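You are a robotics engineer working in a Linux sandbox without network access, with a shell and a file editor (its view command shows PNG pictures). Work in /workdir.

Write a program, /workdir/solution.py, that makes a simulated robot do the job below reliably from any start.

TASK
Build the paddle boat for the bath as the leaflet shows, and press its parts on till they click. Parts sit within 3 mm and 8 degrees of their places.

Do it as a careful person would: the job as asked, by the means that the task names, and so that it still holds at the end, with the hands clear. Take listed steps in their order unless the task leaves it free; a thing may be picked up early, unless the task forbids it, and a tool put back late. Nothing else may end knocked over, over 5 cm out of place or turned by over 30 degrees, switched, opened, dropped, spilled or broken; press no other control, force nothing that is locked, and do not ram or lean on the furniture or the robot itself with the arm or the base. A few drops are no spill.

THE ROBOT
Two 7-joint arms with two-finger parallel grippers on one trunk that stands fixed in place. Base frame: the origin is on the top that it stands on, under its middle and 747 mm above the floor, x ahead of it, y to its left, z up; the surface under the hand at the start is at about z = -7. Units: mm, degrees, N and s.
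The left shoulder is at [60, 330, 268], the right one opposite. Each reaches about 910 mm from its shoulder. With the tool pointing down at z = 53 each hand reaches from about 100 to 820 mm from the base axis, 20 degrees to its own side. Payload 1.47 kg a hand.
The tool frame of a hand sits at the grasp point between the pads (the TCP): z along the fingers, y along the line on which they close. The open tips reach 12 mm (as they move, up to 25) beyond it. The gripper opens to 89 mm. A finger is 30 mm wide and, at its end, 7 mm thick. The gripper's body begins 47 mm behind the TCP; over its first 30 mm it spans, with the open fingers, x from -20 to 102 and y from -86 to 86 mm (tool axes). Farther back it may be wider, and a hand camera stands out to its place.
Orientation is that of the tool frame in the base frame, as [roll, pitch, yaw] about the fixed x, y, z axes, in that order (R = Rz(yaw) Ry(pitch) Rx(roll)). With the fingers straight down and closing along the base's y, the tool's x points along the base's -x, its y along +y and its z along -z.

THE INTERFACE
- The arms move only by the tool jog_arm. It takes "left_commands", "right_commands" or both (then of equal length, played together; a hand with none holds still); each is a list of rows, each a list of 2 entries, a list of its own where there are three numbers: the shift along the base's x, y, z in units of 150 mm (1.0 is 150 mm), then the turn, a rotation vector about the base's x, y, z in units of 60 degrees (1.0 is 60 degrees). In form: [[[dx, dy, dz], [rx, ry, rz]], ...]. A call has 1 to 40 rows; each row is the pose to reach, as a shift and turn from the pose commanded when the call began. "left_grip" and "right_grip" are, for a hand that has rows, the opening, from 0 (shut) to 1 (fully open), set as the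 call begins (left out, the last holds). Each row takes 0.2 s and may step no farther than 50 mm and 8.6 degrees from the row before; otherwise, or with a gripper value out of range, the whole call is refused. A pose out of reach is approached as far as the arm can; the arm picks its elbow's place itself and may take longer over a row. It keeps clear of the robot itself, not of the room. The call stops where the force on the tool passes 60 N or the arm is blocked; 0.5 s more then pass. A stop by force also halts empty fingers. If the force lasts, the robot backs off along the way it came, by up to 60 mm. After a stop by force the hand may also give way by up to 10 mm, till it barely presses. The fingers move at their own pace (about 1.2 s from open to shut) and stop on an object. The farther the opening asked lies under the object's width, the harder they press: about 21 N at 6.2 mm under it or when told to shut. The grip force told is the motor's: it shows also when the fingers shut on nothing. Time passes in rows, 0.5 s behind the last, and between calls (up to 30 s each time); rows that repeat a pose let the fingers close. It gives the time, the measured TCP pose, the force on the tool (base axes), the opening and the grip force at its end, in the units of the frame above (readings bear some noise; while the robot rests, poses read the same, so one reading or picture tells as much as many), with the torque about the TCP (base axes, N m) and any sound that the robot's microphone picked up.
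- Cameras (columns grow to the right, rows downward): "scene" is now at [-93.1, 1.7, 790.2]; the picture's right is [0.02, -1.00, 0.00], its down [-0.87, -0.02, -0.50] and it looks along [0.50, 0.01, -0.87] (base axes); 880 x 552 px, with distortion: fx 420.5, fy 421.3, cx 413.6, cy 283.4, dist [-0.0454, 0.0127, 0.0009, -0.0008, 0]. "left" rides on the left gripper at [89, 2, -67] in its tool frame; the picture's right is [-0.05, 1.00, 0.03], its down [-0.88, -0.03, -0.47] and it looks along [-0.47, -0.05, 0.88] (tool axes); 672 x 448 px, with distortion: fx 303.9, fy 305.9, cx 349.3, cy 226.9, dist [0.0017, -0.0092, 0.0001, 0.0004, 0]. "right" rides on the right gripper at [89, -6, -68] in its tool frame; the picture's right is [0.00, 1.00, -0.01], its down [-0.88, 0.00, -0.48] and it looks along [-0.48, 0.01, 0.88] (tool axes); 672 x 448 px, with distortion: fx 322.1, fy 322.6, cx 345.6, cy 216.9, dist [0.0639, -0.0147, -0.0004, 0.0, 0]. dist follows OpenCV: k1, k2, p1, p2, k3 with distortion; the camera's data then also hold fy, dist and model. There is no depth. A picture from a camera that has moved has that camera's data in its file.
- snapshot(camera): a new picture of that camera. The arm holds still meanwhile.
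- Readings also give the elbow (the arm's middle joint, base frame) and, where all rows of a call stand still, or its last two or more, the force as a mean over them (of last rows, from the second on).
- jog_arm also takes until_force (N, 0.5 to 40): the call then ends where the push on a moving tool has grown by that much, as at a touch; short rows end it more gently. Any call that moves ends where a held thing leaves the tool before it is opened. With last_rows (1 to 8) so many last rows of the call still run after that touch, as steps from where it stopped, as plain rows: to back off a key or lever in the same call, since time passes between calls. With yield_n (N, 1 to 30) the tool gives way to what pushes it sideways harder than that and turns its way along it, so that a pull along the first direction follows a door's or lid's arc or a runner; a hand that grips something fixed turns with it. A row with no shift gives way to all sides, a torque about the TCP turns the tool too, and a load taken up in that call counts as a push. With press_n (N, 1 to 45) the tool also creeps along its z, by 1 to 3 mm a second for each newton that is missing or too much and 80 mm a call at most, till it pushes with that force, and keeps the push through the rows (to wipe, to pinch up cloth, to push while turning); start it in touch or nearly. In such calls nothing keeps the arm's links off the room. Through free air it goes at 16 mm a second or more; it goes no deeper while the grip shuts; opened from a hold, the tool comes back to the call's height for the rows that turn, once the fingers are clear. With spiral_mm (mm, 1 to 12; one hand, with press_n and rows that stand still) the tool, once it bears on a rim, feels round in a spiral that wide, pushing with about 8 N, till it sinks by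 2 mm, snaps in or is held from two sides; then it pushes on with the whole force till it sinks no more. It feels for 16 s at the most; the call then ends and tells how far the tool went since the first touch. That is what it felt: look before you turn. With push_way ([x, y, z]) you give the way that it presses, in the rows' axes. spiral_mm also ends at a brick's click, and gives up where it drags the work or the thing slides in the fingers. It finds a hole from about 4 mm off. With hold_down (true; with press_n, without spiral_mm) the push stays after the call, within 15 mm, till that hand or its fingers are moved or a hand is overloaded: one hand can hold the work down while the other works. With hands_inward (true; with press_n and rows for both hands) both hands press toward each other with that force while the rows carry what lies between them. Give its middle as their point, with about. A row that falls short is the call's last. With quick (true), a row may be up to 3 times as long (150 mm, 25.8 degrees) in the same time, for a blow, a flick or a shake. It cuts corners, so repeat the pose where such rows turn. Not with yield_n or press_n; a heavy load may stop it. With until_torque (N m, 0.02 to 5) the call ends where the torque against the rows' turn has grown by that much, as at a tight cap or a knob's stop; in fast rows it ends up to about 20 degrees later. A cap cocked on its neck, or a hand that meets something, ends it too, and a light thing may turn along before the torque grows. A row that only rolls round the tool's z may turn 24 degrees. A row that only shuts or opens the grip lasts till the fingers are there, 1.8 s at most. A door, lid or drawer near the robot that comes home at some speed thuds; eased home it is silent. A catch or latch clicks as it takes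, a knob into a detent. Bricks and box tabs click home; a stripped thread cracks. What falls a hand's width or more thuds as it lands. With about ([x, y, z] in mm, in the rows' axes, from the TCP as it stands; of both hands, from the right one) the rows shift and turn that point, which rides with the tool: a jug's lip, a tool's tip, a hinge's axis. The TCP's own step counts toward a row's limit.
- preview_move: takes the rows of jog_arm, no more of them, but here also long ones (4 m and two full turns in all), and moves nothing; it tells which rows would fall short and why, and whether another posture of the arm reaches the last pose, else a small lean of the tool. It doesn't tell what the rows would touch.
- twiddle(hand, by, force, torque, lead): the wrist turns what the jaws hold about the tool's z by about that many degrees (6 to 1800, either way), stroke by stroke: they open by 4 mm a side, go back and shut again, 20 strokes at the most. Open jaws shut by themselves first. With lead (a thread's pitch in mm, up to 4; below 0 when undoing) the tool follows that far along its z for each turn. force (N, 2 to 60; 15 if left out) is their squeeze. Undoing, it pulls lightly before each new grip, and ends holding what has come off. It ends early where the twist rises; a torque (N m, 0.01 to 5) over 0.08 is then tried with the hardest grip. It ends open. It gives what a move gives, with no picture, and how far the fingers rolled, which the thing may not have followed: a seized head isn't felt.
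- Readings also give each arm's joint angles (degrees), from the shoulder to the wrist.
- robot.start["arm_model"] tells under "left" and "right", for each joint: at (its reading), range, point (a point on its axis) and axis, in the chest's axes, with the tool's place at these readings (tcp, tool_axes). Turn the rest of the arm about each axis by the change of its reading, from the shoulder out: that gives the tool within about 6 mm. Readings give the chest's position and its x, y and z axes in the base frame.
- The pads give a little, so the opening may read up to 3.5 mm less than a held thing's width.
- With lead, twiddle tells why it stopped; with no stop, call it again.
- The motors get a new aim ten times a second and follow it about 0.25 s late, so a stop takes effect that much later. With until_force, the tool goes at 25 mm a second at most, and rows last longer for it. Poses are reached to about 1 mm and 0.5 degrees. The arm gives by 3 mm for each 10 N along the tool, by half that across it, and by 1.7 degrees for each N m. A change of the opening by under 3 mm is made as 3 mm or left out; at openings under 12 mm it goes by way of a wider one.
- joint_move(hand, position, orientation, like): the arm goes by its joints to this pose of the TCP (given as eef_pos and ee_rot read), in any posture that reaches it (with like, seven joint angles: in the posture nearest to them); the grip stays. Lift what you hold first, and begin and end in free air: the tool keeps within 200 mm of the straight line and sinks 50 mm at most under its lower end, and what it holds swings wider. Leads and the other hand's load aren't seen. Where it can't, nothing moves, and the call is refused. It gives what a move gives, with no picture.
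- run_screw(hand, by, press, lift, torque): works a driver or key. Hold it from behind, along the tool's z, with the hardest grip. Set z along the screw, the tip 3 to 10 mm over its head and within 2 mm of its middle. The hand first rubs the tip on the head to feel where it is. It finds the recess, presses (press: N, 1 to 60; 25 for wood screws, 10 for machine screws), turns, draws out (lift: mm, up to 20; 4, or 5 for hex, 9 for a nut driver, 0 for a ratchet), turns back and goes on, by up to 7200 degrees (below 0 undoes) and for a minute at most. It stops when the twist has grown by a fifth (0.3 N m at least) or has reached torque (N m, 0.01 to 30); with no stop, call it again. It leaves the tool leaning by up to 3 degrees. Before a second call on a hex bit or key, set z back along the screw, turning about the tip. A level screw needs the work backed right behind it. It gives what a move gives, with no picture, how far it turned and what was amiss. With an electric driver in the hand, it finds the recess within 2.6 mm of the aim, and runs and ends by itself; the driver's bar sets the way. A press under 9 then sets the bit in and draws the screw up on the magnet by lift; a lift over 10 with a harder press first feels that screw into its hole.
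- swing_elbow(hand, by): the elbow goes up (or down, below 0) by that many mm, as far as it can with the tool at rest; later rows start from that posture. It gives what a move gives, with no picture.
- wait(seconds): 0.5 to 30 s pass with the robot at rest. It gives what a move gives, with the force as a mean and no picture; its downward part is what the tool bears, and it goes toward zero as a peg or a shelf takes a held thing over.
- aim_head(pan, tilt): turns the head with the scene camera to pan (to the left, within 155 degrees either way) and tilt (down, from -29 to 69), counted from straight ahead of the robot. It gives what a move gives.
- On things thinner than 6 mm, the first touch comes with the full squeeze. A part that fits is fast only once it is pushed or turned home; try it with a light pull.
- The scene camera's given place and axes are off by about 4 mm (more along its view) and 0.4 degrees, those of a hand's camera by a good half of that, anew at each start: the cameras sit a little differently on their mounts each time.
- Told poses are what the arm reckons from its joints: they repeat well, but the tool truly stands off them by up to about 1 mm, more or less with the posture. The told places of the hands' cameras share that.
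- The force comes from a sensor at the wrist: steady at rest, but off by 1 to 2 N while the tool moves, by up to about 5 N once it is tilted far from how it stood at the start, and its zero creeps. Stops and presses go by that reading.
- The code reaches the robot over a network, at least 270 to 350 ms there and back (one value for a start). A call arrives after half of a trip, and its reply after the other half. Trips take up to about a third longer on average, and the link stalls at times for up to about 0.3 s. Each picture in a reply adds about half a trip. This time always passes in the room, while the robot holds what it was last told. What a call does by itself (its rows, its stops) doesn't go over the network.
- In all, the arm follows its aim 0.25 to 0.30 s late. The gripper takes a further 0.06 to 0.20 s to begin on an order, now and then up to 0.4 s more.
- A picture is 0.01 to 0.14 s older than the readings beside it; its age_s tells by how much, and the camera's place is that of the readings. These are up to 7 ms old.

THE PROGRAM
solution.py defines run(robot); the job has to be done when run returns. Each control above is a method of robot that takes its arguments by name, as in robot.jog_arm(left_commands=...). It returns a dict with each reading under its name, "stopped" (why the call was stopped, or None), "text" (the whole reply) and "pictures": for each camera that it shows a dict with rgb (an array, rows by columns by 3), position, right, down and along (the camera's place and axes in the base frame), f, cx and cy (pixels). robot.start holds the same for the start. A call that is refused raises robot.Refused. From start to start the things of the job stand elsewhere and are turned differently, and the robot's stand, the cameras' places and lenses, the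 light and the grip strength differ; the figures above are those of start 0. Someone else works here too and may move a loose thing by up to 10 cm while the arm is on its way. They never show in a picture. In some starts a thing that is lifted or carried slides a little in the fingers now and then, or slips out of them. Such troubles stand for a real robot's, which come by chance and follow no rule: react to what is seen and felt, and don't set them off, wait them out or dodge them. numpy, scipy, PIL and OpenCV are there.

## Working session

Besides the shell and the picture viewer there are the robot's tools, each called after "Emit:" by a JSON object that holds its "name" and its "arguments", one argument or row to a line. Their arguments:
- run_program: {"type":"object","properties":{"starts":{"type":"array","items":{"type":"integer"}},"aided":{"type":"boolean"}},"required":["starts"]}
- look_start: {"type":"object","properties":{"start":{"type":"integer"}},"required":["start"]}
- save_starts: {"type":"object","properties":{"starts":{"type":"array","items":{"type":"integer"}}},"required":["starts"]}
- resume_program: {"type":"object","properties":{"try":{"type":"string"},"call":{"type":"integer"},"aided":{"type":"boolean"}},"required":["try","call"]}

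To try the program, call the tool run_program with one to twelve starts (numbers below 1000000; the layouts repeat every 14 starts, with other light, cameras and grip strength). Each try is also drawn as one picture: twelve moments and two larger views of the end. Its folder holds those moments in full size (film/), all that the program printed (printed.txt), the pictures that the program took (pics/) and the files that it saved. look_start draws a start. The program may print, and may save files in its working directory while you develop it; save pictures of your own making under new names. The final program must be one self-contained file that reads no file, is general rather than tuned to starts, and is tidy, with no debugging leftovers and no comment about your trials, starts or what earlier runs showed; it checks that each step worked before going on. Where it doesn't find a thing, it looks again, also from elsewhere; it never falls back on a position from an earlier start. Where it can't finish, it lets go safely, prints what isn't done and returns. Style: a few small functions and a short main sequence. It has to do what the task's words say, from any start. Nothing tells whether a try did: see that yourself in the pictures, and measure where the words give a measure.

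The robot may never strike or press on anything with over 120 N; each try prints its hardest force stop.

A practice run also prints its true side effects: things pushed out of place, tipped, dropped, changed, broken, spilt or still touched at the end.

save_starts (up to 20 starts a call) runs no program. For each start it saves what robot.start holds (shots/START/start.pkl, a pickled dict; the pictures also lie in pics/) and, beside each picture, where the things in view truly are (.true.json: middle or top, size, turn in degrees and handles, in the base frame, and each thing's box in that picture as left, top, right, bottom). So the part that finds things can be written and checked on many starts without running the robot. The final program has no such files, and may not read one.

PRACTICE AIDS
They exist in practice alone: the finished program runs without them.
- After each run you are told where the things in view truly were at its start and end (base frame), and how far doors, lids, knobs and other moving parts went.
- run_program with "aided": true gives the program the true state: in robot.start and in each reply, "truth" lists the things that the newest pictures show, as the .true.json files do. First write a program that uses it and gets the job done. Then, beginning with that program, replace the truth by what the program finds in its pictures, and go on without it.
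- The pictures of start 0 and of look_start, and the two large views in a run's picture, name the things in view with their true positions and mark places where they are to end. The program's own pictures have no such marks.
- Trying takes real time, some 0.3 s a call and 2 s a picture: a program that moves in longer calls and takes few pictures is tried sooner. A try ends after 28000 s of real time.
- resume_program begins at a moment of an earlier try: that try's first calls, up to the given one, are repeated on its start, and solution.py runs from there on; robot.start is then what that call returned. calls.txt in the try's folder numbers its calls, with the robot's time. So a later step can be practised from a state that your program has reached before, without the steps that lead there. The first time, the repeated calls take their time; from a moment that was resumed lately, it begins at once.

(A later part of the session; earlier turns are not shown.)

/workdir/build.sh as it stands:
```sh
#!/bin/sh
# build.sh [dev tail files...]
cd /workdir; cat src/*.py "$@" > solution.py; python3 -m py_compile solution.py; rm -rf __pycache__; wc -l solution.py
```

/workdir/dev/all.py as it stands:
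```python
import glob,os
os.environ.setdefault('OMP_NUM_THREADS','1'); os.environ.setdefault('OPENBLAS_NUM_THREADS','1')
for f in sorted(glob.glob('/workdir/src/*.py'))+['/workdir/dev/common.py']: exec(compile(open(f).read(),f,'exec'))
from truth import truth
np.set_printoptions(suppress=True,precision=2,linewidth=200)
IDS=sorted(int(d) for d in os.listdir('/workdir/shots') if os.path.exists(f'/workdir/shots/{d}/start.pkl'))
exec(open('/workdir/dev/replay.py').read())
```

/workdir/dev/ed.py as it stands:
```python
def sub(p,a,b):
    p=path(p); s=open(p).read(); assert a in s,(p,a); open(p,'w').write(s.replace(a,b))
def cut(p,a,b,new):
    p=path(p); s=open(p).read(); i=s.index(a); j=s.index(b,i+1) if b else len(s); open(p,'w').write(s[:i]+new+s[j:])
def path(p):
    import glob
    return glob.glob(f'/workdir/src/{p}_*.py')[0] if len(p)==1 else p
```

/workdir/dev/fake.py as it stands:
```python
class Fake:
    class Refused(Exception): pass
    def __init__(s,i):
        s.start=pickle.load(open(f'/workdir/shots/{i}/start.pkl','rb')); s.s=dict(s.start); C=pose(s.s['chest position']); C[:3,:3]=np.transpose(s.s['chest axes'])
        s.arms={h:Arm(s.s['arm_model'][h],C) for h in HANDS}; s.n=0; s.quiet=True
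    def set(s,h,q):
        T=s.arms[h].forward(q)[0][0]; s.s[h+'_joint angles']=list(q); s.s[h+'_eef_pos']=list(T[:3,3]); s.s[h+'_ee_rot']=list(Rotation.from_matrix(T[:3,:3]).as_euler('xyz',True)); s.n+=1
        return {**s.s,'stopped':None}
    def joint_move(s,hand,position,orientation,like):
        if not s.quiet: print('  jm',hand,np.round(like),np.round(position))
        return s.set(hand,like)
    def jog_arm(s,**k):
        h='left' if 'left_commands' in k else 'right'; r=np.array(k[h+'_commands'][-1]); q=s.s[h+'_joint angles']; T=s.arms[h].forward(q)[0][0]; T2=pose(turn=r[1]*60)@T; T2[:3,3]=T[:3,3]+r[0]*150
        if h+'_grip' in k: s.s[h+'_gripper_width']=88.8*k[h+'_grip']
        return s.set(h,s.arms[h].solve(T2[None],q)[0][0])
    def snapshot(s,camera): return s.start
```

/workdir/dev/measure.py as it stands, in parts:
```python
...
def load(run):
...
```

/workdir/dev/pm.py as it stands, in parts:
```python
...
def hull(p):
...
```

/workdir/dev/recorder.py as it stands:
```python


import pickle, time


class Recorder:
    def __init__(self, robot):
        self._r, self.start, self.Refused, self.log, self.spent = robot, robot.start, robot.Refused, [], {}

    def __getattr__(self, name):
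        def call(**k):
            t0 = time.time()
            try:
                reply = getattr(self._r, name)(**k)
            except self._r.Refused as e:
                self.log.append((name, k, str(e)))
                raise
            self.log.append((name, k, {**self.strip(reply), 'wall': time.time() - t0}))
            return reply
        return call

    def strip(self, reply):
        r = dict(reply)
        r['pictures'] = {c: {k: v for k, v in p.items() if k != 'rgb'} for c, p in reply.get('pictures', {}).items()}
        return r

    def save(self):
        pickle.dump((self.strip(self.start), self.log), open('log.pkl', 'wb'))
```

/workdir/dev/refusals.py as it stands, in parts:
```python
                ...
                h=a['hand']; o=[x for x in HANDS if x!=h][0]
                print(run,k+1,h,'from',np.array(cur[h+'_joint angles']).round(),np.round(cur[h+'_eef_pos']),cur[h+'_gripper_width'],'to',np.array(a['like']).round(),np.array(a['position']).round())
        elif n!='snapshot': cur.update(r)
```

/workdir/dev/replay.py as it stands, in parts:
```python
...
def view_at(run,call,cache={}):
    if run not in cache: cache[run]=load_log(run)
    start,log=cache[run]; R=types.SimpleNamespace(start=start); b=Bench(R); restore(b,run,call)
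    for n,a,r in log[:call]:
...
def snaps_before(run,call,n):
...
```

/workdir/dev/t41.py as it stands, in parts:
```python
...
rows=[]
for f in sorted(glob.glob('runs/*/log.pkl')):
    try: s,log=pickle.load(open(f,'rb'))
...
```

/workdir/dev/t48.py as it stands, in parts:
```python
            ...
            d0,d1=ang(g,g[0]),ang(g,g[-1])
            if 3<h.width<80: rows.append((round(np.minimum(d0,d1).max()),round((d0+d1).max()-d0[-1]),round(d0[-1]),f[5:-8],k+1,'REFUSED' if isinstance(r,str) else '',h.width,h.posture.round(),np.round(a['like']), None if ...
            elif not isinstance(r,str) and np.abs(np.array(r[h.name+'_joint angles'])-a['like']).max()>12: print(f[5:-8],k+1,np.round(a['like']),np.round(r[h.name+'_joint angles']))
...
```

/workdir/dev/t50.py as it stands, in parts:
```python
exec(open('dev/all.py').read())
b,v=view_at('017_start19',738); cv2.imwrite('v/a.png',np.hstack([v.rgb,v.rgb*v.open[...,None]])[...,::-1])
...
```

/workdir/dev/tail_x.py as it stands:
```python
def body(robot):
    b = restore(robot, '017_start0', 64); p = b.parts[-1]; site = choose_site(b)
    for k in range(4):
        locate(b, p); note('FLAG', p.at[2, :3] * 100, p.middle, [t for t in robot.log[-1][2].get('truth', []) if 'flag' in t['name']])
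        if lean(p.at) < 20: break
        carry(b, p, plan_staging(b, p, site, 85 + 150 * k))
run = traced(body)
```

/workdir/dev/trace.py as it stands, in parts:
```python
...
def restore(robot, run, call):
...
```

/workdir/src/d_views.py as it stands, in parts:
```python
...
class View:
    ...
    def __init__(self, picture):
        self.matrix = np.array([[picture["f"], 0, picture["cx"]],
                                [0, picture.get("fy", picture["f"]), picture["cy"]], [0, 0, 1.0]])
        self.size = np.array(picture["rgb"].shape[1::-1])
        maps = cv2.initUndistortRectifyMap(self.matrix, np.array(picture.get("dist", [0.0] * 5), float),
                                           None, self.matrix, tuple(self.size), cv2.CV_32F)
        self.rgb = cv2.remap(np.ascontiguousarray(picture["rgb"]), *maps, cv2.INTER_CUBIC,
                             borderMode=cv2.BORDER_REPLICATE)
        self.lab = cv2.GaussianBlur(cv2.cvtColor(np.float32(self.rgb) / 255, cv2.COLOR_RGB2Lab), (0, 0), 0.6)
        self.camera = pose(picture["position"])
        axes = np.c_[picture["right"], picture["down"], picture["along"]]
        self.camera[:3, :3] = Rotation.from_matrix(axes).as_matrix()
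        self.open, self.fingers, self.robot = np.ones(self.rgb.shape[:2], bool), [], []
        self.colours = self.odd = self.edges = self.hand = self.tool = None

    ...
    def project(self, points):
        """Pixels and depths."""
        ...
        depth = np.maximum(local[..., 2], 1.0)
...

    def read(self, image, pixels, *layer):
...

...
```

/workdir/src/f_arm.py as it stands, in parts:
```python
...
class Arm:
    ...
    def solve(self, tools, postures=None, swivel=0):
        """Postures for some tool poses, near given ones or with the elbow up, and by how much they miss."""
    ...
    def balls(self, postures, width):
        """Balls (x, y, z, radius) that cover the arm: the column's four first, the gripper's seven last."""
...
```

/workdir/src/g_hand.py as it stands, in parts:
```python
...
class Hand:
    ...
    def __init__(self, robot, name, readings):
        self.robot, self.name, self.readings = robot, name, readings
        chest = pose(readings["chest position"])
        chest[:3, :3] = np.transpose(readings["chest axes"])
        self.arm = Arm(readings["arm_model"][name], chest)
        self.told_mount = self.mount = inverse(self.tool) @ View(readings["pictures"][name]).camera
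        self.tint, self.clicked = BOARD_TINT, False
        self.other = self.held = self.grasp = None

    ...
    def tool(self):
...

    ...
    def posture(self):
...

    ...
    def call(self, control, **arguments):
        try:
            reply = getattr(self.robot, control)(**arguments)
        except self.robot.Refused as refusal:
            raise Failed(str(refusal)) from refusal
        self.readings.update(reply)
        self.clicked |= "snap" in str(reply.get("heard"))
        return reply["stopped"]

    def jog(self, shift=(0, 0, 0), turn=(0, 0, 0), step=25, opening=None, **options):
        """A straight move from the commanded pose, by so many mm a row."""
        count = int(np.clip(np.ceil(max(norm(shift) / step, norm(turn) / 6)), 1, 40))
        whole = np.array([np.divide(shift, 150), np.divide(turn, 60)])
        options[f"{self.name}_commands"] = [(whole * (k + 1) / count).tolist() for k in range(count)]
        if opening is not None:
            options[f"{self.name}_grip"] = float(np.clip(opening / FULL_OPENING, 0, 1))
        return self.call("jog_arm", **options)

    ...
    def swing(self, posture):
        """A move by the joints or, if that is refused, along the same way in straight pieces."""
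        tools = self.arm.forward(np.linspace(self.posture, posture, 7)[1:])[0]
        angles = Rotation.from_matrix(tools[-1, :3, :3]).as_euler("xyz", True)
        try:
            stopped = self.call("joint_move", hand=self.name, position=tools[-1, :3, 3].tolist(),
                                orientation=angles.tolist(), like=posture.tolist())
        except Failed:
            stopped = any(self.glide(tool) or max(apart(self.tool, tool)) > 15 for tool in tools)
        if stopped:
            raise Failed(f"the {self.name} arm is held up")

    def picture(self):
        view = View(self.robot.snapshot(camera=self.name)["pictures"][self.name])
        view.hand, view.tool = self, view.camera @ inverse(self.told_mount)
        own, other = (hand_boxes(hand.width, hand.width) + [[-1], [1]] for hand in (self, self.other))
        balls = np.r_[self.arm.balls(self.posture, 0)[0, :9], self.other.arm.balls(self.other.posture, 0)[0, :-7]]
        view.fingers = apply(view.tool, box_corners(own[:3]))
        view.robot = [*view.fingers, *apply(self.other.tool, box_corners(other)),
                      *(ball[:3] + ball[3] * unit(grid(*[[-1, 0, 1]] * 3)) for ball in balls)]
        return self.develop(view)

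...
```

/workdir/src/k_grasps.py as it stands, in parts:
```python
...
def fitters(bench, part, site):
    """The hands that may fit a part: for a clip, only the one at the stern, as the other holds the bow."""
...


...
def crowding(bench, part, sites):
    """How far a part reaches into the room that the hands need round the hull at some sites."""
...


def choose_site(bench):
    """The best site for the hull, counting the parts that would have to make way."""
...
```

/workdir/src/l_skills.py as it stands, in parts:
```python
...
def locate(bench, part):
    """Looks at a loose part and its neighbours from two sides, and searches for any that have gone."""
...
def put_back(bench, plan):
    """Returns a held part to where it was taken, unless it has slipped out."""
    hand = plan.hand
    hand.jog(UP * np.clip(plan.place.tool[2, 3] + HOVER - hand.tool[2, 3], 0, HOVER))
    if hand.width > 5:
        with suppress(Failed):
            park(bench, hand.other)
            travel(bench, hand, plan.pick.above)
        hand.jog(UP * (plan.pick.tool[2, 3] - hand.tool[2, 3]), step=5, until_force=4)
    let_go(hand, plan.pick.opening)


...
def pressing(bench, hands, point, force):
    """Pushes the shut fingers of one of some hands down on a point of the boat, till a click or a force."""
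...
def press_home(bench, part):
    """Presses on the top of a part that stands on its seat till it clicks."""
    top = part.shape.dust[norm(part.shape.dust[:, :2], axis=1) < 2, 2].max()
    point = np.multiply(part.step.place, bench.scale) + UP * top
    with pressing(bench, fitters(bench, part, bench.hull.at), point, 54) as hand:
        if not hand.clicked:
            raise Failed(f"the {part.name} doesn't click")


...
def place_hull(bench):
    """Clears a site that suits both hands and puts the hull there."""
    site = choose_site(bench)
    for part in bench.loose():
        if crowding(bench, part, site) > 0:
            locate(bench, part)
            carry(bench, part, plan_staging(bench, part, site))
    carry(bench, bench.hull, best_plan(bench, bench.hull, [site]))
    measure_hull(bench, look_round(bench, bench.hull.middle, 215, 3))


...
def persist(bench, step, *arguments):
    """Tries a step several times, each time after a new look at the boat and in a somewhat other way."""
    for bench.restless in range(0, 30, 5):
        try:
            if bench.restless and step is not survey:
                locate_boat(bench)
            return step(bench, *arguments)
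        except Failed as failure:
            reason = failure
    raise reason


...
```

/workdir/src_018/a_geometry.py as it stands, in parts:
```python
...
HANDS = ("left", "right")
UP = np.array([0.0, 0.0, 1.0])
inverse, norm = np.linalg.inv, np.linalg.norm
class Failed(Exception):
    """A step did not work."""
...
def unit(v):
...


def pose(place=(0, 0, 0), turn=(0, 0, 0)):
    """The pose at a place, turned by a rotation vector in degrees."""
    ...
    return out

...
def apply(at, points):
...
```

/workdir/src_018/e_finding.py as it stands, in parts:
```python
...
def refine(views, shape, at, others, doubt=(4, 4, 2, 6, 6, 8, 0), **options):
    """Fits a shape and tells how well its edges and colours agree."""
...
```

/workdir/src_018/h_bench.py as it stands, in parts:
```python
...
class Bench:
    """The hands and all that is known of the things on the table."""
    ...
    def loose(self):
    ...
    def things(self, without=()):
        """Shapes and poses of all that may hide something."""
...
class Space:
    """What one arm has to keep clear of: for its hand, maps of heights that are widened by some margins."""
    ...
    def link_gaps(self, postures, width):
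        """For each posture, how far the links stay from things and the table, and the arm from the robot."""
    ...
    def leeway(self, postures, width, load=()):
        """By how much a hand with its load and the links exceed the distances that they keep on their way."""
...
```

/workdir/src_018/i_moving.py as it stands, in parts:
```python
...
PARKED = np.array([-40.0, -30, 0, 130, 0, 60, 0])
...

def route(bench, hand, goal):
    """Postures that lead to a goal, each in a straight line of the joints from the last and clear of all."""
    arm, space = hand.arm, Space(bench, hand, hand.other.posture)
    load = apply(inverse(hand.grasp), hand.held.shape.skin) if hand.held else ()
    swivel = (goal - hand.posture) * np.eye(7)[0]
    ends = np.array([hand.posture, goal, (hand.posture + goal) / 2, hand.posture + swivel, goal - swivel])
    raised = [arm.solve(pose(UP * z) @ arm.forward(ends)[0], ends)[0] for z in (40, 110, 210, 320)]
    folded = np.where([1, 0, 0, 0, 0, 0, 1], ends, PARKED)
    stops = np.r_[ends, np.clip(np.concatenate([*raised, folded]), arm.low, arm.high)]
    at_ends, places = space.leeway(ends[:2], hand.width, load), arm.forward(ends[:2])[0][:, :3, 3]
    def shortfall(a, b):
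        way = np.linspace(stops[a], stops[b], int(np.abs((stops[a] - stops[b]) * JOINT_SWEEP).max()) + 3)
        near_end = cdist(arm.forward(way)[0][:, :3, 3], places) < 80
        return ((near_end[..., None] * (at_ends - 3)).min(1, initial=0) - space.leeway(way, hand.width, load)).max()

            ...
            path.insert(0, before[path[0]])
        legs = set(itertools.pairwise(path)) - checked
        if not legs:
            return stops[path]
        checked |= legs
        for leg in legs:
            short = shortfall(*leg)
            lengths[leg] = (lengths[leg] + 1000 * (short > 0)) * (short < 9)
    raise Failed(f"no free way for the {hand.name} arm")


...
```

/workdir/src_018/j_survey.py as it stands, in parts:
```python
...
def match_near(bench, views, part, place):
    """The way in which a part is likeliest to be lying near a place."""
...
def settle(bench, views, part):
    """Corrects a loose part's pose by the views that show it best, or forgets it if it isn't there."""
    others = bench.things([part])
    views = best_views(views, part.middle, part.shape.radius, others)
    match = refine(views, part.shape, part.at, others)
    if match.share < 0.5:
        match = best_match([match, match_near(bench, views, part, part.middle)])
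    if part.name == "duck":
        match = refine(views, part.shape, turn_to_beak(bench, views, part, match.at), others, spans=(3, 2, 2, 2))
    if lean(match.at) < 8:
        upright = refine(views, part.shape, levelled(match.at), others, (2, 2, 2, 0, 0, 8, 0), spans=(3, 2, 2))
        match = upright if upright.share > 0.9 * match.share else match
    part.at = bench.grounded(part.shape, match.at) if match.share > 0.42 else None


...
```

View /workdir/runs/019_start0/film.png

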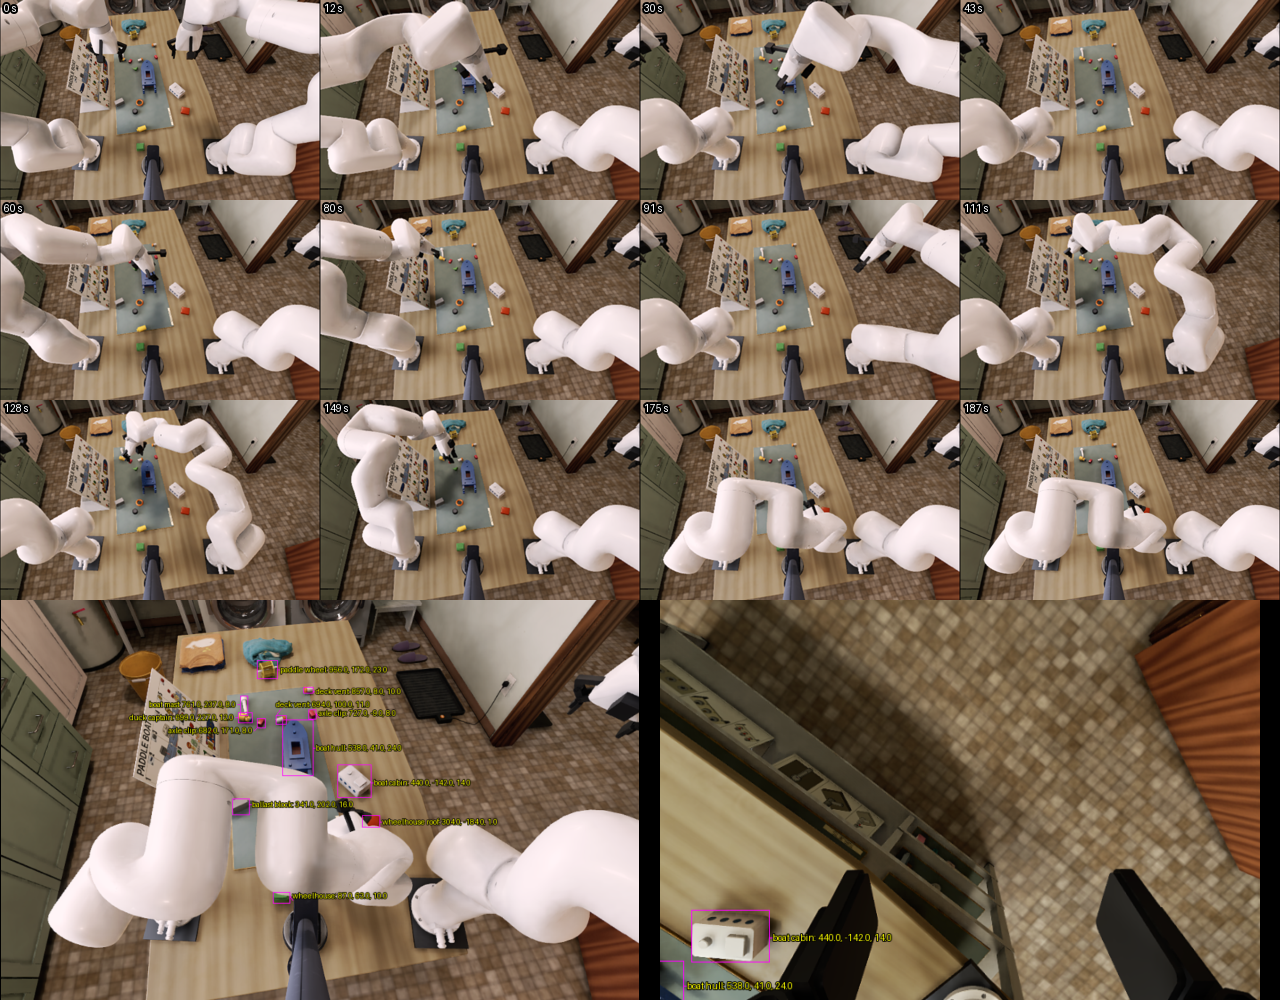

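```bash
cd /workdir && cat v/t24a.txt | tail -1; cat > dev/t53.py <<'E'
exec(open('dev/all.py').read())
ok=[];bad=[];jogq=[]
for d in sorted(glob.glob('runs/*/log.pkl')):
    try: s,log=pickle.load(open(d,'rb'))
    except Exception: continue
    last=s
    for i,(n,a,r) in enumerate(log):
        if n=='joint_move' and 'like' in a:
            h=a['hand']
            if isinstance(r,str): bad.append(a['like']); print(d[5:17],i+1,np.round(last[h+'_joint angles']),np.round(a['like']),np.round(a['position']),last[h+'_gripper_width'],r[:60])
            else:
                ok.append(r[h+'_joint angles'])
                if np.abs(np.subtract(a['like'],ok[-1])).max()>25: print('   DIFF',d[5:17],i+1,np.round(a['like']),np.round(ok[-1]),last[h+'_gripper_width'])
        if n=='jog_arm' and not isinstance(r,str):
            for h in HANDS:
                if h+'_commands' in a and np.abs(np.subtract(last[h+'_joint angles'],r[h+'_joint angles'])[:5]).max()>25 and norm(np.subtract(last[h+'_eef_pos'],r[h+'_eef_pos']))<90: print('   JUMP',d[5:17],i+1,np.round(last[h+'_joint angles']),np.round(r[h+'_joint angles']),r[h+'_eef_pos'])
        if n!='snapshot' and not isinstance(r,str) and 'left_joint angles' in r: last=r
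ok=np.array(ok); print(len(ok)); print(np.round(ok[ok[:,5]>100]))
print(s['arm_model']['left']['range'])
E
python3 dev/t53.py
```

```text
== 6 site [312. -81.] 90 8s; ballas~ r22(1,0) 10/10; crown~ l20(1,1) 0/0; hull r6(0,1) 10/10; ballas r12(0,3) 0/0; cabin l5(0,1) 0/0; wheel r11(0,4) 0/0; clip~[117] r46(2,2) 40/40; clip r25(0,7) 10/10; clip r26(3,6) 9/10; vent~ r33(4,3) 34/50; vent l13(0,3) 0/0 9s; vent~ r35(3,2) 48/40; vent l16(0,4) 0/0 9s; stack~ l103(6,4) 10/10 15s; stack~ r26(3,2) 30/60; stack l6(0,0) 0/0 9s; wheelh~[72] r25(7,1) 41/40; wheelh l5(0,0) 0/0; ring l25(3,3) 1/0; crown l14(1,3) 0/0; roof r17(3,2) 8/0; duck~ r56(5,7) 69/30; duck r11(1,4) 0/0; mast~ r39(13,2) 35/60; mast r6(0,0) 0/0 20s; flag~ r87(1,1) 3/3 10s; flag r74(30,9) 49/40 147
   DIFF 011_start1/l 106 [ 59.  -1.  -0. 145. -50.  63. 141.] [ 31.  -1.  28. 145. -50.  62. 141.] 88.9
015_start16/ 309 [  18.   60.    6.   59.   55.   66. -109.] [29. 54.  1. 60. 32. 66. 84.] [621. 107. 116.] 20.3 it found no way there; nothing moved
016_start34/ 571 [71. 35.  0. 87.  9. 65. 47.] [ 75.  28.   0. 100.  13.  52.  90.] [ 182. -239.  112.] 88.8 it found no way there; nothing moved
016_start34/ 582 [71. 34.  0. 88.  8. 64. 47.] [ 74.  27.   0. 100.  13.  52.  90.] [ 184. -238.  114.] 88.8 it found no way there; nothing moved
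016_start34/ 593 [71. 35. -0. 88.  9. 64. 47.] [ 74.  27.   0. 100.  12.  52.  90.] [ 184. -239.  116.] 88.8 it found no way there; nothing moved
016_start34/ 604 [71. 35.  0. 88.  8. 64. 47.] [ 74.  27.   0. 100.  13.  52.  90.] [ 184. -238.  114.] 88.8 it found no way there; nothing moved
016_start34/ 615 [71. 35. -0. 87.  9. 65. 47.] [ 74.  27.   0. 100.  12.  52.  90.] [ 186. -237.  117.] 88.8 it found no way there; nothing moved
016_start34/ 626 [71. 35. -0. 87.  9. 65. 47.] [ 75.  27.   0. 100.  13.  52.  90.] [ 180. -240.  115.] 88.8 it found no way there; nothing moved
017_start0/l 164 [ 50.  42. -21.  42.   2.  85.  32.] [ 42.  63.   0.  50.  30. 120. 128.] [344. -94. 113.] 8.4 it found no way there; nothing moved
017_start0/l 192 [ 29.  73. -33.  37.  15.  49.   0.] [ 31.  64. -23.  28.  18.  91.  45.] [698.  42. 175.] 8.4 it found no way there; nothing moved
017_start0/l 218 [ 35.  65. -34.  43.  13.  48.  -3.] [ 40.  49. -23.  38.  12.  91.  39.] [650. -10. 293.] 8.4 it found no way there; nothing moved
017_start0/l 245 [ 50.  43. -22.  42.   5.  86.  31.] [ 42.  64.   0.  48.  30. 121. 129.] [344. -96. 114.] 8.4 it found no way there; nothing moved
017_start19/ 710 [-32. -20. -11. 160. -78.  13.  11.] [ -30.  -11.  -14.  155. -125.  -18.   94.] [373. 456. 115.] 25.0 it found no way there; nothing moved
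017_start25/ 272 [ 11. -53.   0. 167.  -2.  76.  -8.] [ 20. -29.  -0. 166. -11.  82. -12.] [173. 338. 117.] 88.9 it found no way there; nothing moved
017_start25/ 299 [ 11. -53.   0. 167.  -2.  76.  -8.] [ 20. -29.  -0. 166. -11.  82. -12.] [173. 338. 117.] 88.9 it found no way there; nothing moved
017_start27/ 288 [-53. -56.   1. 167.   2.  80.   7.] [-77. -28.   0. 167.  13.  79.  13.] [133. 417. 106.] 88.7 it found no way there; nothing moved
017_start27/ 336 [-53. -56.   1. 167.   2.  80.   7.] [-77. -28.   0. 167.  13.  79.  13.] [133. 417. 106.] 88.7 it found no way there; nothing moved
019_start0/l 83 [ 11.  25.  45. 113. -65. 109. 146.] [ 51.  41.  43. 113. -72. 108. 159.] [274. -51. 101.] 25.2 it found no way there; nothing moved
   JUMP 019_start0/l 89 [ 40.  42.  50. 112. -74. 112. 158.] [109.  34. -23. 116. -47.  79. 145.] [273.7, -51.4, 100.7]
2298
[[ -38.   46.    2.   80.   38.  100. -143.]
 [  56.   36.   -2.   72.  -25.  103.   55.]
 [  23.   22.    3.  101.   19.  101. -157.]
 [  -3.    3.   -5.   72.   10.  116.  -74.]
 [  53.   38.    1.   61.   15.  104. -145.]
 [ -12.   62.    2.   62.   45.  105. -138.]
 [  24.   22.    3.  100.   19.  102. -157.]
 [  -4.    3.   -4.   71.   10.  117.  -73.]
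 [  42.   43.    2.   54.   18.  104. -136.]
 [  65.   59.    0.   66.  -50.  102.  136.]
 [ -56.   52.    1.   77.   37.  111. -150.]
 [ -51.   46.    0.   75.   22.  102. -154.]
 [  17.  -49.    2.  135.   -7.  112.   67.]
 [  17.  -49.    2.  135.   -7.  112.   68.]
 [  17.  -49.    2.  135.   -7.  111.   68.]
 [  17.  -49.    2.  135.   -7.  111.   67.]
 [  17.  -49.    2.  134.   -7.  112.   67.]
 [  17.  -49.    2.  135.   -7.  112.   67.]
 [  11.   25.   45.  113.  -65.  109.  146.]]
[[-175.0, 175.0], [-116.0, 118.0], [-175.0, 175.0], [-3.0, 181.0], [-175.0, 175.0], [-95.0, 178.0], [-175.0, 175.0]]
```

```bash
cd /workdir && cat > dev/t54.py <<'E'
exec(open('dev/all.py').read()); exec(open('dev/fake.py').read())
b=Bench(Fake(0)); restore(b,'017_start0',64); h=b.hands[0]
b.robot.set('right',PARKED); b.robot.set('left',[108.2, 34.1, -22.2, 115.6, -47.7, 79.4, 145.1]); h.readings.update(b.robot.s)
sp=Space(b,h,PARKED); print(sp.leeway(h.posture[None],88))
print(sp.leeway(np.linspace(h.posture,np.r_[-40,h.posture[1:]],20),88))
for z in (40,110,210,320):
    q=h.arm.solve(pose(UP*z)@h.tool[None],h.posture)[0]; print(q,sp.leeway(q,88))
Q=np.array([[51,41,43,113,-72,108,159],[42,63,0,50,30,120,128],[40,42,50,112,-74,112,158],[-56,52,1,77,37,111,-150],[11,25,45,113,-65,109,146],[-4,3,-4,71,10,117,-73],[24,22,3,100,19,102,-157],[17,-49,2,135,-7,112,67],[0,0,0,90,0,60,170],[0,0,0,90,0,90,170],[0,0,0,90,0,90,-170],[31,64,-23,28,18,91,45]])
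for q,B in zip(Q,h.arm.balls(Q,25)):
    print(q,(cdist(B[-7:-4,:3],B[9:15,:3])-B[-7:-4,3:]-B[9:15,3]).min(1),sp.link_gaps(q[None],25))
E
python3 dev/t54.py
```

```text
[[ 63.23  63.23  63.23 -79.56  88.89  12.43 300.06 228.25  28.03]]
[[  63.23   63.23   63.23  -79.56   88.89   12.43  300.06  228.25   28.03]
 [  63.23   63.23   63.23  -47.9    88.89   21.97  300.06  275.59   28.03]
 [  30.05   25.24   14.86   -7.79   88.89   58.38  300.06  275.59   28.03]
 [  29.17   29.17   25.37    3.19   88.89  106.31  300.06  275.59   28.03]
 [  28.83   27.86   23.78   20.18   88.89  162.21  300.06  275.59   28.03]
 [  26.     26.     21.93   43.68   88.89  221.76  300.06  275.59   28.03]
 [  49.2    46.79   45.13   49.16   88.89  248.71  300.06  275.59   28.03]
 [  11.95    2.28  -14.27   64.95   88.89  270.43  300.06  275.59   28.03]
 [-102.95 -106.4  -129.25   77.58   88.89  295.49  300.06  275.59   28.03]
 [-209.11 -209.11 -209.11   25.31   88.89  322.92  300.06  275.59   28.03]
 [-209.03 -209.11 -209.11  -29.04   88.89  351.86  300.06  275.59   28.03]
 [-204.26 -204.26 -204.26  -81.8    88.89  381.56  300.06  275.59   28.03]
 [-203.11 -203.11 -203.34  -81.58   88.89  411.39  300.06  275.59   28.03]
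 [-178.78 -178.78 -182.85 -103.4    88.89  433.47  300.06  275.59   28.03]
 [  70.23   70.23   70.23  -64.67   88.89  450.56  300.06  275.59   28.03]
 [  70.23   70.23   70.23   -5.96   88.89  462.28  300.06  275.59   28.03]
 [  70.23   70.23   70.23   48.18   88.89  472.31  300.06  275.59   28.03]
 [  70.23   70.23   70.23   88.71   88.89  477.8   300.06  275.59   28.03]
 [  70.23   70.23   70.23   90.01   88.89  482.85  300.06  275.59   28.03]
 [  70.23   70.23   70.23   92.25   88.89  487.38  300.06  275.59   28.03]]
[[108.54  28.52 -22.24 116.31 -48.93  83.21 142.41]] [[103.23 103.23 103.23 -78.1  128.89  -6.24 300.97 233.46  68.03]]
[[109.35  19.96 -22.31 115.71 -50.97  90.23 137.  ]] [[173.23 173.23 173.23 -63.66 198.89 -12.15 301.75 252.92 138.03]]
[[110.86  10.96 -22.39 110.89 -54.08 100.29 127.93]] [[273.23 273.23 273.23 -63.14 272.39   0.78 303.99 299.92 238.03]]
[[112.49   6.15 -22.53 100.36 -58.41 110.26 116.02]] [[383.23 383.23 383.23 -57.51 273.49 -28.93 331.54 370.41 348.03]]
[ 51  41  43 113 -72 108 159] [50.27 96.6  55.1 ] [[ 34.76 104.61  18.09 311.3  256.6 ]]
[ 42  63   0  50  30 120 128] [37.89 82.88 64.09] [[106.76 139.86 218.14 393.76 255.85]]
[ 40  42  50 112 -74 112 158] [46.29 92.13 50.89] [[ 69.6  125.63  14.32 319.15 298.71]]
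[ -56   52    1   77   37  111 -150] [47.33 93.28 56.62] [[ 91.38 108.99 529.8  366.93 342.41]]
[ 11  25  45 113 -65 109 146] [49.28 95.48 61.55] [[119.16 217.96 244.54 313.47 341.7 ]]
[ -4   3  -4  71  10 117 -73] [ 41.13  86.41 120.29] [[146.84 285.88 409.37 363.   452.71]]
[  24   22    3  100   19  102 -157] [ 55.99 103.12  63.04] [[127.39 239.88 330.59 279.67 287.16]]
[ 17 -49   2 135  -7 112  67] [ 46.22  92.07 130.3 ] [[191.9  255.77 408.92  83.81 198.42]]
[  0   0   0  90   0  60 170] [ 84.35 138.18 102.1 ] [[150.84 286.   396.28 407.7  596.46]]
[  0   0   0  90   0  90 170] [ 66.23 115.16  72.15] [[150.84 286.   396.28 323.89 458.3 ]]
[   0    0    0   90    0   90 -170] [ 66.25 115.17  72.16] [[150.84 286.   396.28 323.91 458.32]]
[ 31  64 -23  28  18  91  45] [ 65.36 114.15 163.91] [[ 92.49 236.63 359.69 568.27 590.64]]
```

```bash
cd /workdir && python3 - <<'E'
exec(open('dev/ed.py').read())
sub('i','''def route(bench, hand, goal):
    """Postures that lead to a goal, each in a straight line of the joints from the last and clear of all."""''','''def route(bench, hand, goal, near=80):
    """Postures that lead to a goal, each in a straight line of the joints from the last and clear of all.

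    Near either end, the way may be as tight as it is at that end.
    """''')
sub('i',"places) < 80","places) < near")
sub('i','''    raise Failed(f"no free way for the {hand.name} arm")''','''    if near > 200:
        raise Failed(f"no free way for the {hand.name} arm")
    return route(bench, hand, goal, 3 * near)''')
E
./build.sh dev/recorder.py dev/trace.py dev/tail_x.py
```

```text
1935 solution.py
```

Emit:
{"name": "resume_program", "arguments": {
  "try": "017_start0",
  "call": 64,
  "aided": true
}}

```text
start 0: the program ran to its end; ended at 246 s after 61 calls; force stops 0; side effects: none; picture: runs/020_start0/film.png
truly, at the start (base frame, mm): boat hull middle [538.0, 41.0, 24.0], turned 6.0 degrees; ballast block middle [341.0, 202.0, 16.0], turned -59.0 degrees; paddle wheel middle [956.0, 172.0, 23.0], turned 23.0 degrees; life ring middle [348.0, 84.0, 6.0], turned 77.0 degrees; boat cabin middle [440.0, -142.0, 14.0], turned -138.0 degrees; axle clip middle [682.0, 171.0, 8.0], turned 159.0 degrees; axle clip middle [727.0, -9.0, 8.0], turned 28.0 degrees; deck vent middle [857.0, 8.0, 10.0], turned -135.0 degrees; deck vent middle [694.0, 100.0, 11.0], turned 111.0 degrees; wheelhouse middle [87.0, 63.0, 10.0], turned -175.0 degrees; smokestack middle [184.0, 64.0, 12.0], turned -68.0 degrees; wheelhouse roof middle [304.0, -184.0, 1.0], turned -11.0 degrees; smokestack crown middle [288.0, 107.0, 8.0], turned -180.0 degrees; duck captain middle [699.0, 227.0, 12.0], turned -111.0 degrees; boat mast middle [761.0, 237.0, 8.0], turned -167.0 degrees; boat flag middle [614.0, 135.0, 8.0], turned -110.0 degrees
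truly, at the end (base frame, mm): boat hull middle [538.0, 41.0, 24.0], turned 6.0 degrees; ballast block middle [341.0, 202.0, 16.0], turned -59.0 degrees; paddle wheel middle [956.0, 172.0, 23.0], turned 23.0 degrees; life ring middle [348.0, 84.0, 6.0], turned 77.0 degrees; boat cabin middle [440.0, -142.0, 14.0], turned -138.0 degrees; axle clip middle [682.0, 171.0, 8.0], turned 159.0 degrees; axle clip middle [727.0, -9.0, 8.0], turned 28.0 degrees; deck vent middle [857.0, 8.0, 10.0], turned -135.0 degrees; deck vent middle [694.0, 100.0, 11.0], turned 111.0 degrees; wheelhouse middle [87.0, 63.0, 10.0], turned -175.0 degrees; smokestack middle [184.0, 64.0, 12.0], turned -68.0 degrees; wheelhouse roof middle [304.0, -184.0, 1.0], turned -11.0 degrees; smokestack crown middle [288.0, 107.0, 8.0], turned -180.0 degrees; duck captain middle [699.0, 227.0, 12.0], turned -111.0 degrees; boat mast middle [761.0, 237.0, 8.0], turned -167.0 degrees; boat flag middle [280.0, -43.0, 12.0], turned 29.0 degrees
83 it found no way there; nothing moved
wall 144 cpu 16
```

```bash
cd /workdir && cat runs/020_start0/trace.txt | cut -c1-330; python3 - <<'E'
import cv2,glob,numpy as np
f=sorted(glob.glob('/workdir/runs/020_start0/pics/*.png'))[-6:]; print(f)
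im=[cv2.imread(x) for x in f]; cv2.imwrite('/workdir/v/a.png',np.vstack([np.hstack(im[:3]),np.hstack(im[3:])]))
E
```

```text
68 FLAG [ -0.6 100.   -1.8] [614.  135.6   8.3] [{'name': 'boat flag', 'centre': [614.0, 135.0, 8.0], 'size': [40.0, 17.0, 25.0], 'yaw': -110.0, 'tilt': 90, 'foot_top_z': [0.0, 17.0]}]
68 TAKE flag left cost 203 (7,27) lean 20/70 w 25.2 [614.  135.6   8.3] L91 -> [300.6 -50.3   8.1] L90 t 132.5
73    grip_part flag 0.70 [0.3 0.5 0. ] [0. 0. 0.] err [0.3 1.  0.3] lean 91/90
83 FAILED it found no way there; nothing moved ['holding', 'travel', 'swing', 'call']
90    follow_held flag 0.74 [ 0.8 -0.1 -0. ] [-0.  -0.  -0.5] err [-0.8 -0.4  1.2] lean 90/90
91      jog l [ -1.2  -0.5 -76.7] [ 0.6 -0.1 -0.2] -> [272.7 -52.1  26.4] F [ 0.8 -2.2  2.4] 24.8  stopped in row 16 (left hand): the force
92      jog l [ 0.4  0.4 -1.7] [ 0.  -0.  -0.1] -> [272.9 -52.   26.4] F [ 0.6 -2.2  2.5] 24.8  stopped in row 1 (left hand): the force 
101    settle flag 0.71 [ 0.8  0.5 -1.9] [-0.3 -0.5  1. ] err [ 0.5  0.8 -0.9] lean 90/90
101 FLAG [-100.    -0.4   -0.8] [294.5 -39.2  20.1] [{'name': 'boat flag', 'centre': [294.0, -40.0, 20.0], 'size': [40.0, 17.0, 25.0], 'yaw': 121.0, 'tilt': 90, 'foot_top_z': [0.0, 40.0]}]
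101 TAKE flag left cost 49 (10,8) lean 50/40 w 16.6 [294.5 -39.2  20.1] L90 -> [289.4 -36.2  -0.2] L0 t 198.6
105    grip_part flag 0.78 [-0.3  0.6  0. ] [ 0.  0. -0.] err [0.2 1.4 0.1] lean 90/90
115    follow_held flag 0.59 [-0.6 -0.2 -0. ] [-0.   0.  -1.2] err [-1.5  0.1 -0.4] lean 0/2
125 FLAG [  0.   0. 100.] [279.3 -42.1  12.4] [{'name': 'boat flag', 'centre': [280.0, -43.0, 12.0], 'size': [40.0, 17.0, 25.0], 'yaw': 29.0, 'tilt': 0, 'foot_top_z': [0.0, 25.0]}]
['/workdir/runs/020_start0/pics/126_left.png', '/workdir/runs/020_start0/pics/128_left.png', '/workdir/runs/020_start0/pics/133_left.png', '/workdir/runs/020_start0/pics/144_left.png', '/workdir/runs/020_start0/pics/153_left.png', '/workdir/runs/020_start0/pics/156_left.png']
```

View /workdir/v/a.png

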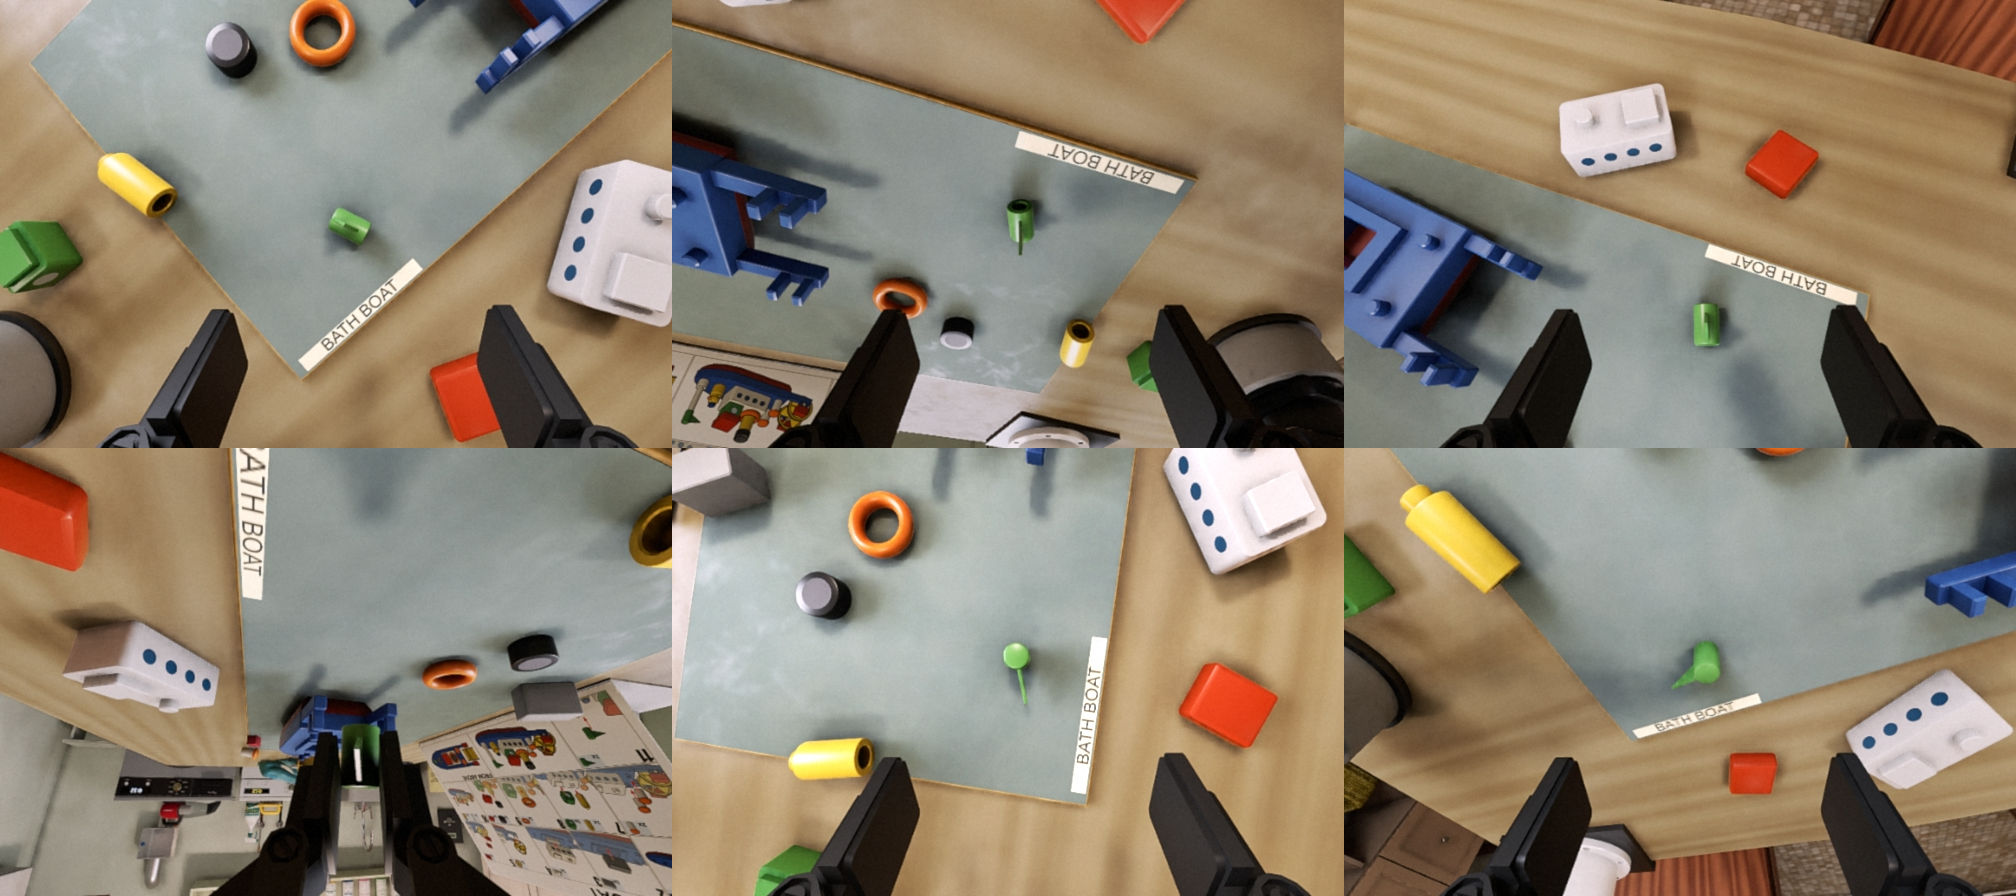

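```bash
cd /workdir && cat > dev/t55.py <<'E'
exec(open('dev/all.py').read())
import re
for run in ('017_start19','015_start16','014_start4','014_start1'):
    for line in open(f'runs/{run}/trace.txt'):
        if 'TAKE flag' in line:
            call=int(line.split()[0]); mid=np.array(re.search(r'\[([^\]]*)\]',line).group(1).split(),float)
            V=[view_at(run,c) for c in snaps_before(run,call,2)]; b=V[0][0]; V=[v for _,v in V]; p=b.parts[-1]; p.at=None
            m=match_near(b,V,p,mid)
            if m.at is None: print(run,call,'none'); continue
            f=refine(V,p.shape,m.at@pose(UP*24*b.scale,(180,0,0)),b.things([p]))
            def dark(at):
                out=[]
                for v in V:
                    for z,s in ((0,-1),(24*b.scale,1)):
                        c=apply(at,UP*z); face=s*at[:3,2]@unit(v.eye-c)
                        if face>0.1: out.append((s,round(face,2),int(v.read(v.lab,v.project(c)[0])[0])))
                return out
            print(run,call,f'{m.share:.2f} flip {f.share:.2f}',m.at[2,:3],dark(m.at))
E
python3 dev/t55.py 2>&1 | sed 's/np.float64//g'
```

```text
017_start19 699 0.74 flip 0.53 [ 0.    1.   -0.01] [(-1, (0.49), 36)]
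017_start19 729 0.75 flip 0.51 [ 0.2   0.98 -0.  ] [(-1, (0.47), 44)]
017_start19 756 0.77 flip 0.50 [ 0.2   0.98 -0.05] [(-1, (0.5), 35)]
017_start19 774 0.78 flip 0.46 [ 0.15  0.99 -0.03] []
017_start19 792 0.78 flip 0.49 [ 0.21  0.98 -0.03] [(-1, (0.12), 16), (1, (0.35), 59)]
017_start19 810 0.80 flip 0.51 [ 0.2   0.98 -0.02] [(1, (0.32), 41)]
017_start19 835 0.82 flip 0.52 [ 0.21  0.98 -0.01] [(1, (0.47), 50)]
017_start19 852 0.80 flip 0.56 [0.22 0.98 0.  ] [(1, (0.37), 52)]
017_start19 870 0.77 flip 0.57 [ 0.22  0.98 -0.01] [(1, (0.16), 41)]
017_start19 888 0.71 flip 0.51 [ 0.21  0.98 -0.05] [(-1, (0.14), 10), (-1, (0.36), 1)]
017_start19 913 0.80 flip 0.50 [0.21 0.98 0.01] [(1, (0.41), 39)]
017_start19 931 0.80 flip 0.54 [ 0.23  0.97 -0.  ] [(1, (0.32), 18)]
017_start19 949 0.80 flip 0.53 [ 0.22  0.98 -0.  ] [(1, (0.33), 17)]
017_start19 967 0.84 flip 0.54 [ 0.22  0.97 -0.01] [(1, (0.33), 75)]
017_start19 992 0.84 flip 0.50 [ 0.18  0.98 -0.04] [(1, (0.14), 53)]
017_start19 1010 0.78 flip 0.50 [ 0.22  0.97 -0.06] [(-1, (0.15), 13), (1, (0.33), 74)]
017_start19 1028 0.78 flip 0.54 [ 0.19  0.98 -0.06] [(1, (0.26), 49)]
017_start19 1046 0.79 flip 0.50 [ 0.2   0.98 -0.04] [(-1, (0.41), 12)]
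015_start16 821 0.81 flip 0.55 [-0.01  1.    0.05] [(1, (0.6), 23)]
014_start4 695 0.66 flip 0.44 [-0.03  1.    0.03] [(1, (0.34), 22)]
014_start1 751 0.69 flip 0.46 [-0.  1. -0.] [(-1, (0.53), 1)]
014_start1 787 0.65 flip 0.50 [ 0.44  0.9  -0.  ] [(-1, (0.54), 1)]
014_start1 806 0.74 flip 0.46 [0.23 0.97 0.02] [(-1, (0.23), 30)]
014_start1 822 0.72 flip 0.47 [ 0.23  0.97 -0.02] [(-1, (0.36), 3)]
014_start1 841 0.74 flip 0.53 [ 0.22  0.97 -0.04] []
014_start1 865 0.64 flip 0.46 [ 0.17  0.99 -0.02] [(-1, (0.34), 5)]
014_start1 884 0.77 flip 0.54 [ 0.24  0.97 -0.02] [(1, (0.26), 41)]
014_start1 900 0.75 flip 0.57 [ 0.24  0.97 -0.02] [(1, (0.26), 39)]
014_start1 919 0.74 flip 0.52 [ 0.23  0.97 -0.03] []
```

```bash
cd /workdir && python3 - <<'E'
import pickle,glob,collections
c=collections.Counter()
for d in sorted(glob.glob('runs/*/log.pkl')):
    s,log=pickle.load(open(d,'rb'))
    for i,(n,a,r) in enumerate(log):
        if not isinstance(r,str) and r.get('heard'):
            c[str(r['heard'])]+=1
            if r['heard']!='snap': print(d,i+1,r['heard'],[l for l in r['text'].split('\n') if 'heard' in l])
print(c)
E
grep -B12 -A5 "pop" runs/017_start19/trace.txt | cut -c1-200; grep -h "snap" runs/01[4-7]*/trace.txt | wc -l;  python3 dev/digest.py 014_start1 014_start4 015_start16 016_start34 016_start19 017_start25 | grep -o "[a-z]* [lr][0-9]* .*HOME snap[0-9]*N" | awk '{print $1,$NF}' | sort | tr '\n' ';'
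```

```text
runs/017_start19/log.pkl 572 snap, pop ['heard: snap, pop']
Counter({'snap': 61, 'snap, pop': 1})
553      jog l [ -0.3   0.2 -10.2] [-0.2 -0.1 -0.3] -> [364.7  95.2 147. ] F [-0.5  0.7  0.7] 29.4  stopped in row 7 (left hand): the force 
554      jog l [ 0.  0. -2.] [0. 0. 0.] -> [364.9  95.1 146.9] F [-1.7  1.4  4.2] 29.4  
555      jog l [-1.   0.5 -3.2] [-0.1 -0.2 -0. ] -> [364.8  94.9 146.8] F [-1.4  2.9  9.3] 29.4  
556      jog l [-0.8  1.2 -2.5] [-0.1  0.1  0. ] -> [364.6  95.  146.8] F [-0.9  1.5 11.9] 29.4  
562    fit_boat 0.74 [-0.1 -0.4  0. ] [-0.   0.  -0.1] err [-0.3 -0.4  0.6] lean 0/0
562    HOME
566      jog l [-0. -0. -8.] [0 0 0] -> [364.9  94.3 156.8] F [-0.3  0.3  0.8] 0.0  stopped in row 4 (left hand): the force 
567      jog l [ 0.  0. -2.] [0. 0. 0.] -> [365.2  94.1 156.7] F [-0.8  1.   3.7] 0.0  
568      jog l [-1.   0.8 -3.2] [0.2 0.2 0. ] -> [365.   93.9 156.6] F [-0.1  0.6  8.3] 0.0  
569      jog l [-1.1  1.7 -5.1] [-0.1  0.5  0. ] -> [365.5  94.  156.7] F [-0.7  1.  16.6] 0.0  
570      jog l [-2.5  2.3 -7. ] [ 0.3 -0.   0.2] -> [365.3  94.4 156.5] F [-0.7 -0.4 27. ] 0.0  
571      jog l [-2.5  1.7 -7. ] [0.9 0.7 0.2] -> [365.3  94.3 156.3] F [-0.4 -0.8 36.6] 0.0  
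572      jog l [-2.6  1.6 -7. ] [ 0.5  0.5 -0.3] -> [364.8  93.9 154.9] F [ 0.  -0.5 46.8] 0.0 snap, pop 
573      jog l [ 9.6 -8.5 29.4] [-1.6 -2.  -0.3] -> [364.6  94.2 155.4] F [-0.1  1.2  2.4] 0.0 snap 
575 CHECKPOINT roof
580 TAKE roof left cost 13 (1,3) lean 0/0 w 47.0 [475.9 601.5  12.2] L0 -> [375.2 137.4 101.2] L0 t 1227.1
582    grip_part roof 0.60 [-0.5  1.1  0. ] [0. 0. 0.] err [-0.6  0.6  0.2] lean 0/0
590    follow_held roof 0.64 [0. 0. 0.] [-0.  0.  0.] err [-0.4  0.7  0.8] lean 0/0
58
cabin snap33N;clip snap14N;clip snap23N;duck snap23N;flag snap32N;mast snap22N;stack snap32N;vent snap22N;vent snap23N;wheelhouse snap41N;
```

```bash
cd /workdir && python3 - <<'E'
exec(open('dev/ed.py').read())
sub('g','''        self.clicked |= "snap" in str(reply.get("heard"))
''','''        for sound in str(reply.get("heard")).split(", "):
            self.clicked = {"snap": True, "pop": False}.get(sound, self.clicked)
''')
sub('l','''    with pressing(bench, fitters(bench, part, bench.hull.at), point, 54) as hand:
        if not hand.clicked:
            raise Failed(f"the {part.name} doesn't click")
''','''    for force in (50, 55):
        with pressing(bench, fitters(bench, part, bench.hull.at), point, force) as hand:
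            pass
        if hand.clicked:
            return
    raise Failed(f"the {part.name} doesn't click")
''')
sub('j',"    if match.share < 0.5:\n","    if match.share < 0.6:\n")
sub('l','''    site = choose_site(bench)
    for part in bench.loose():
        if crowding(bench, part, site) > 0:
''','''    for part in bench.parts:
        if part.at is None:
            with suppress(Failed):
                locate(bench, part)
    site = choose_site(bench)
    for part in bench.loose():
        if part.at is None or crowding(bench, part, site) > 0:
''')
sub('l','''        except Failed as failure:
            reason = failure
    raise reason
''','''        except (Failed, ArithmeticError, ValueError) as failure:
            reason = str(failure)
    raise Failed(reason)
''')
sub('l','''        hand.jog(UP * (plan.pick.tool[2, 3] - hand.tool[2, 3]), step=5, until_force=4)
''','''        hand.jog(UP * (plan.pick.tool[2, 3] - hand.tool[2, 3]), step=5, until_force=4)
''')
E
sed -n '/^def put_back/,/^@context/p' src/l_skills.py
```

```text
def put_back(bench, plan):
    """Returns a held part to where it was taken, unless it has slipped out."""
    hand = plan.hand
    hand.jog(UP * np.clip(plan.place.tool[2, 3] + HOVER - hand.tool[2, 3], 0, HOVER))
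    if hand.width > 5:
        with suppress(Failed):
            park(bench, hand.other)
            travel(bench, hand, plan.pick.above)
        hand.jog(UP * (plan.pick.tool[2, 3] - hand.tool[2, 3]), step=5, until_force=4)
    let_go(hand, plan.pick.opening)


@contextmanager
```

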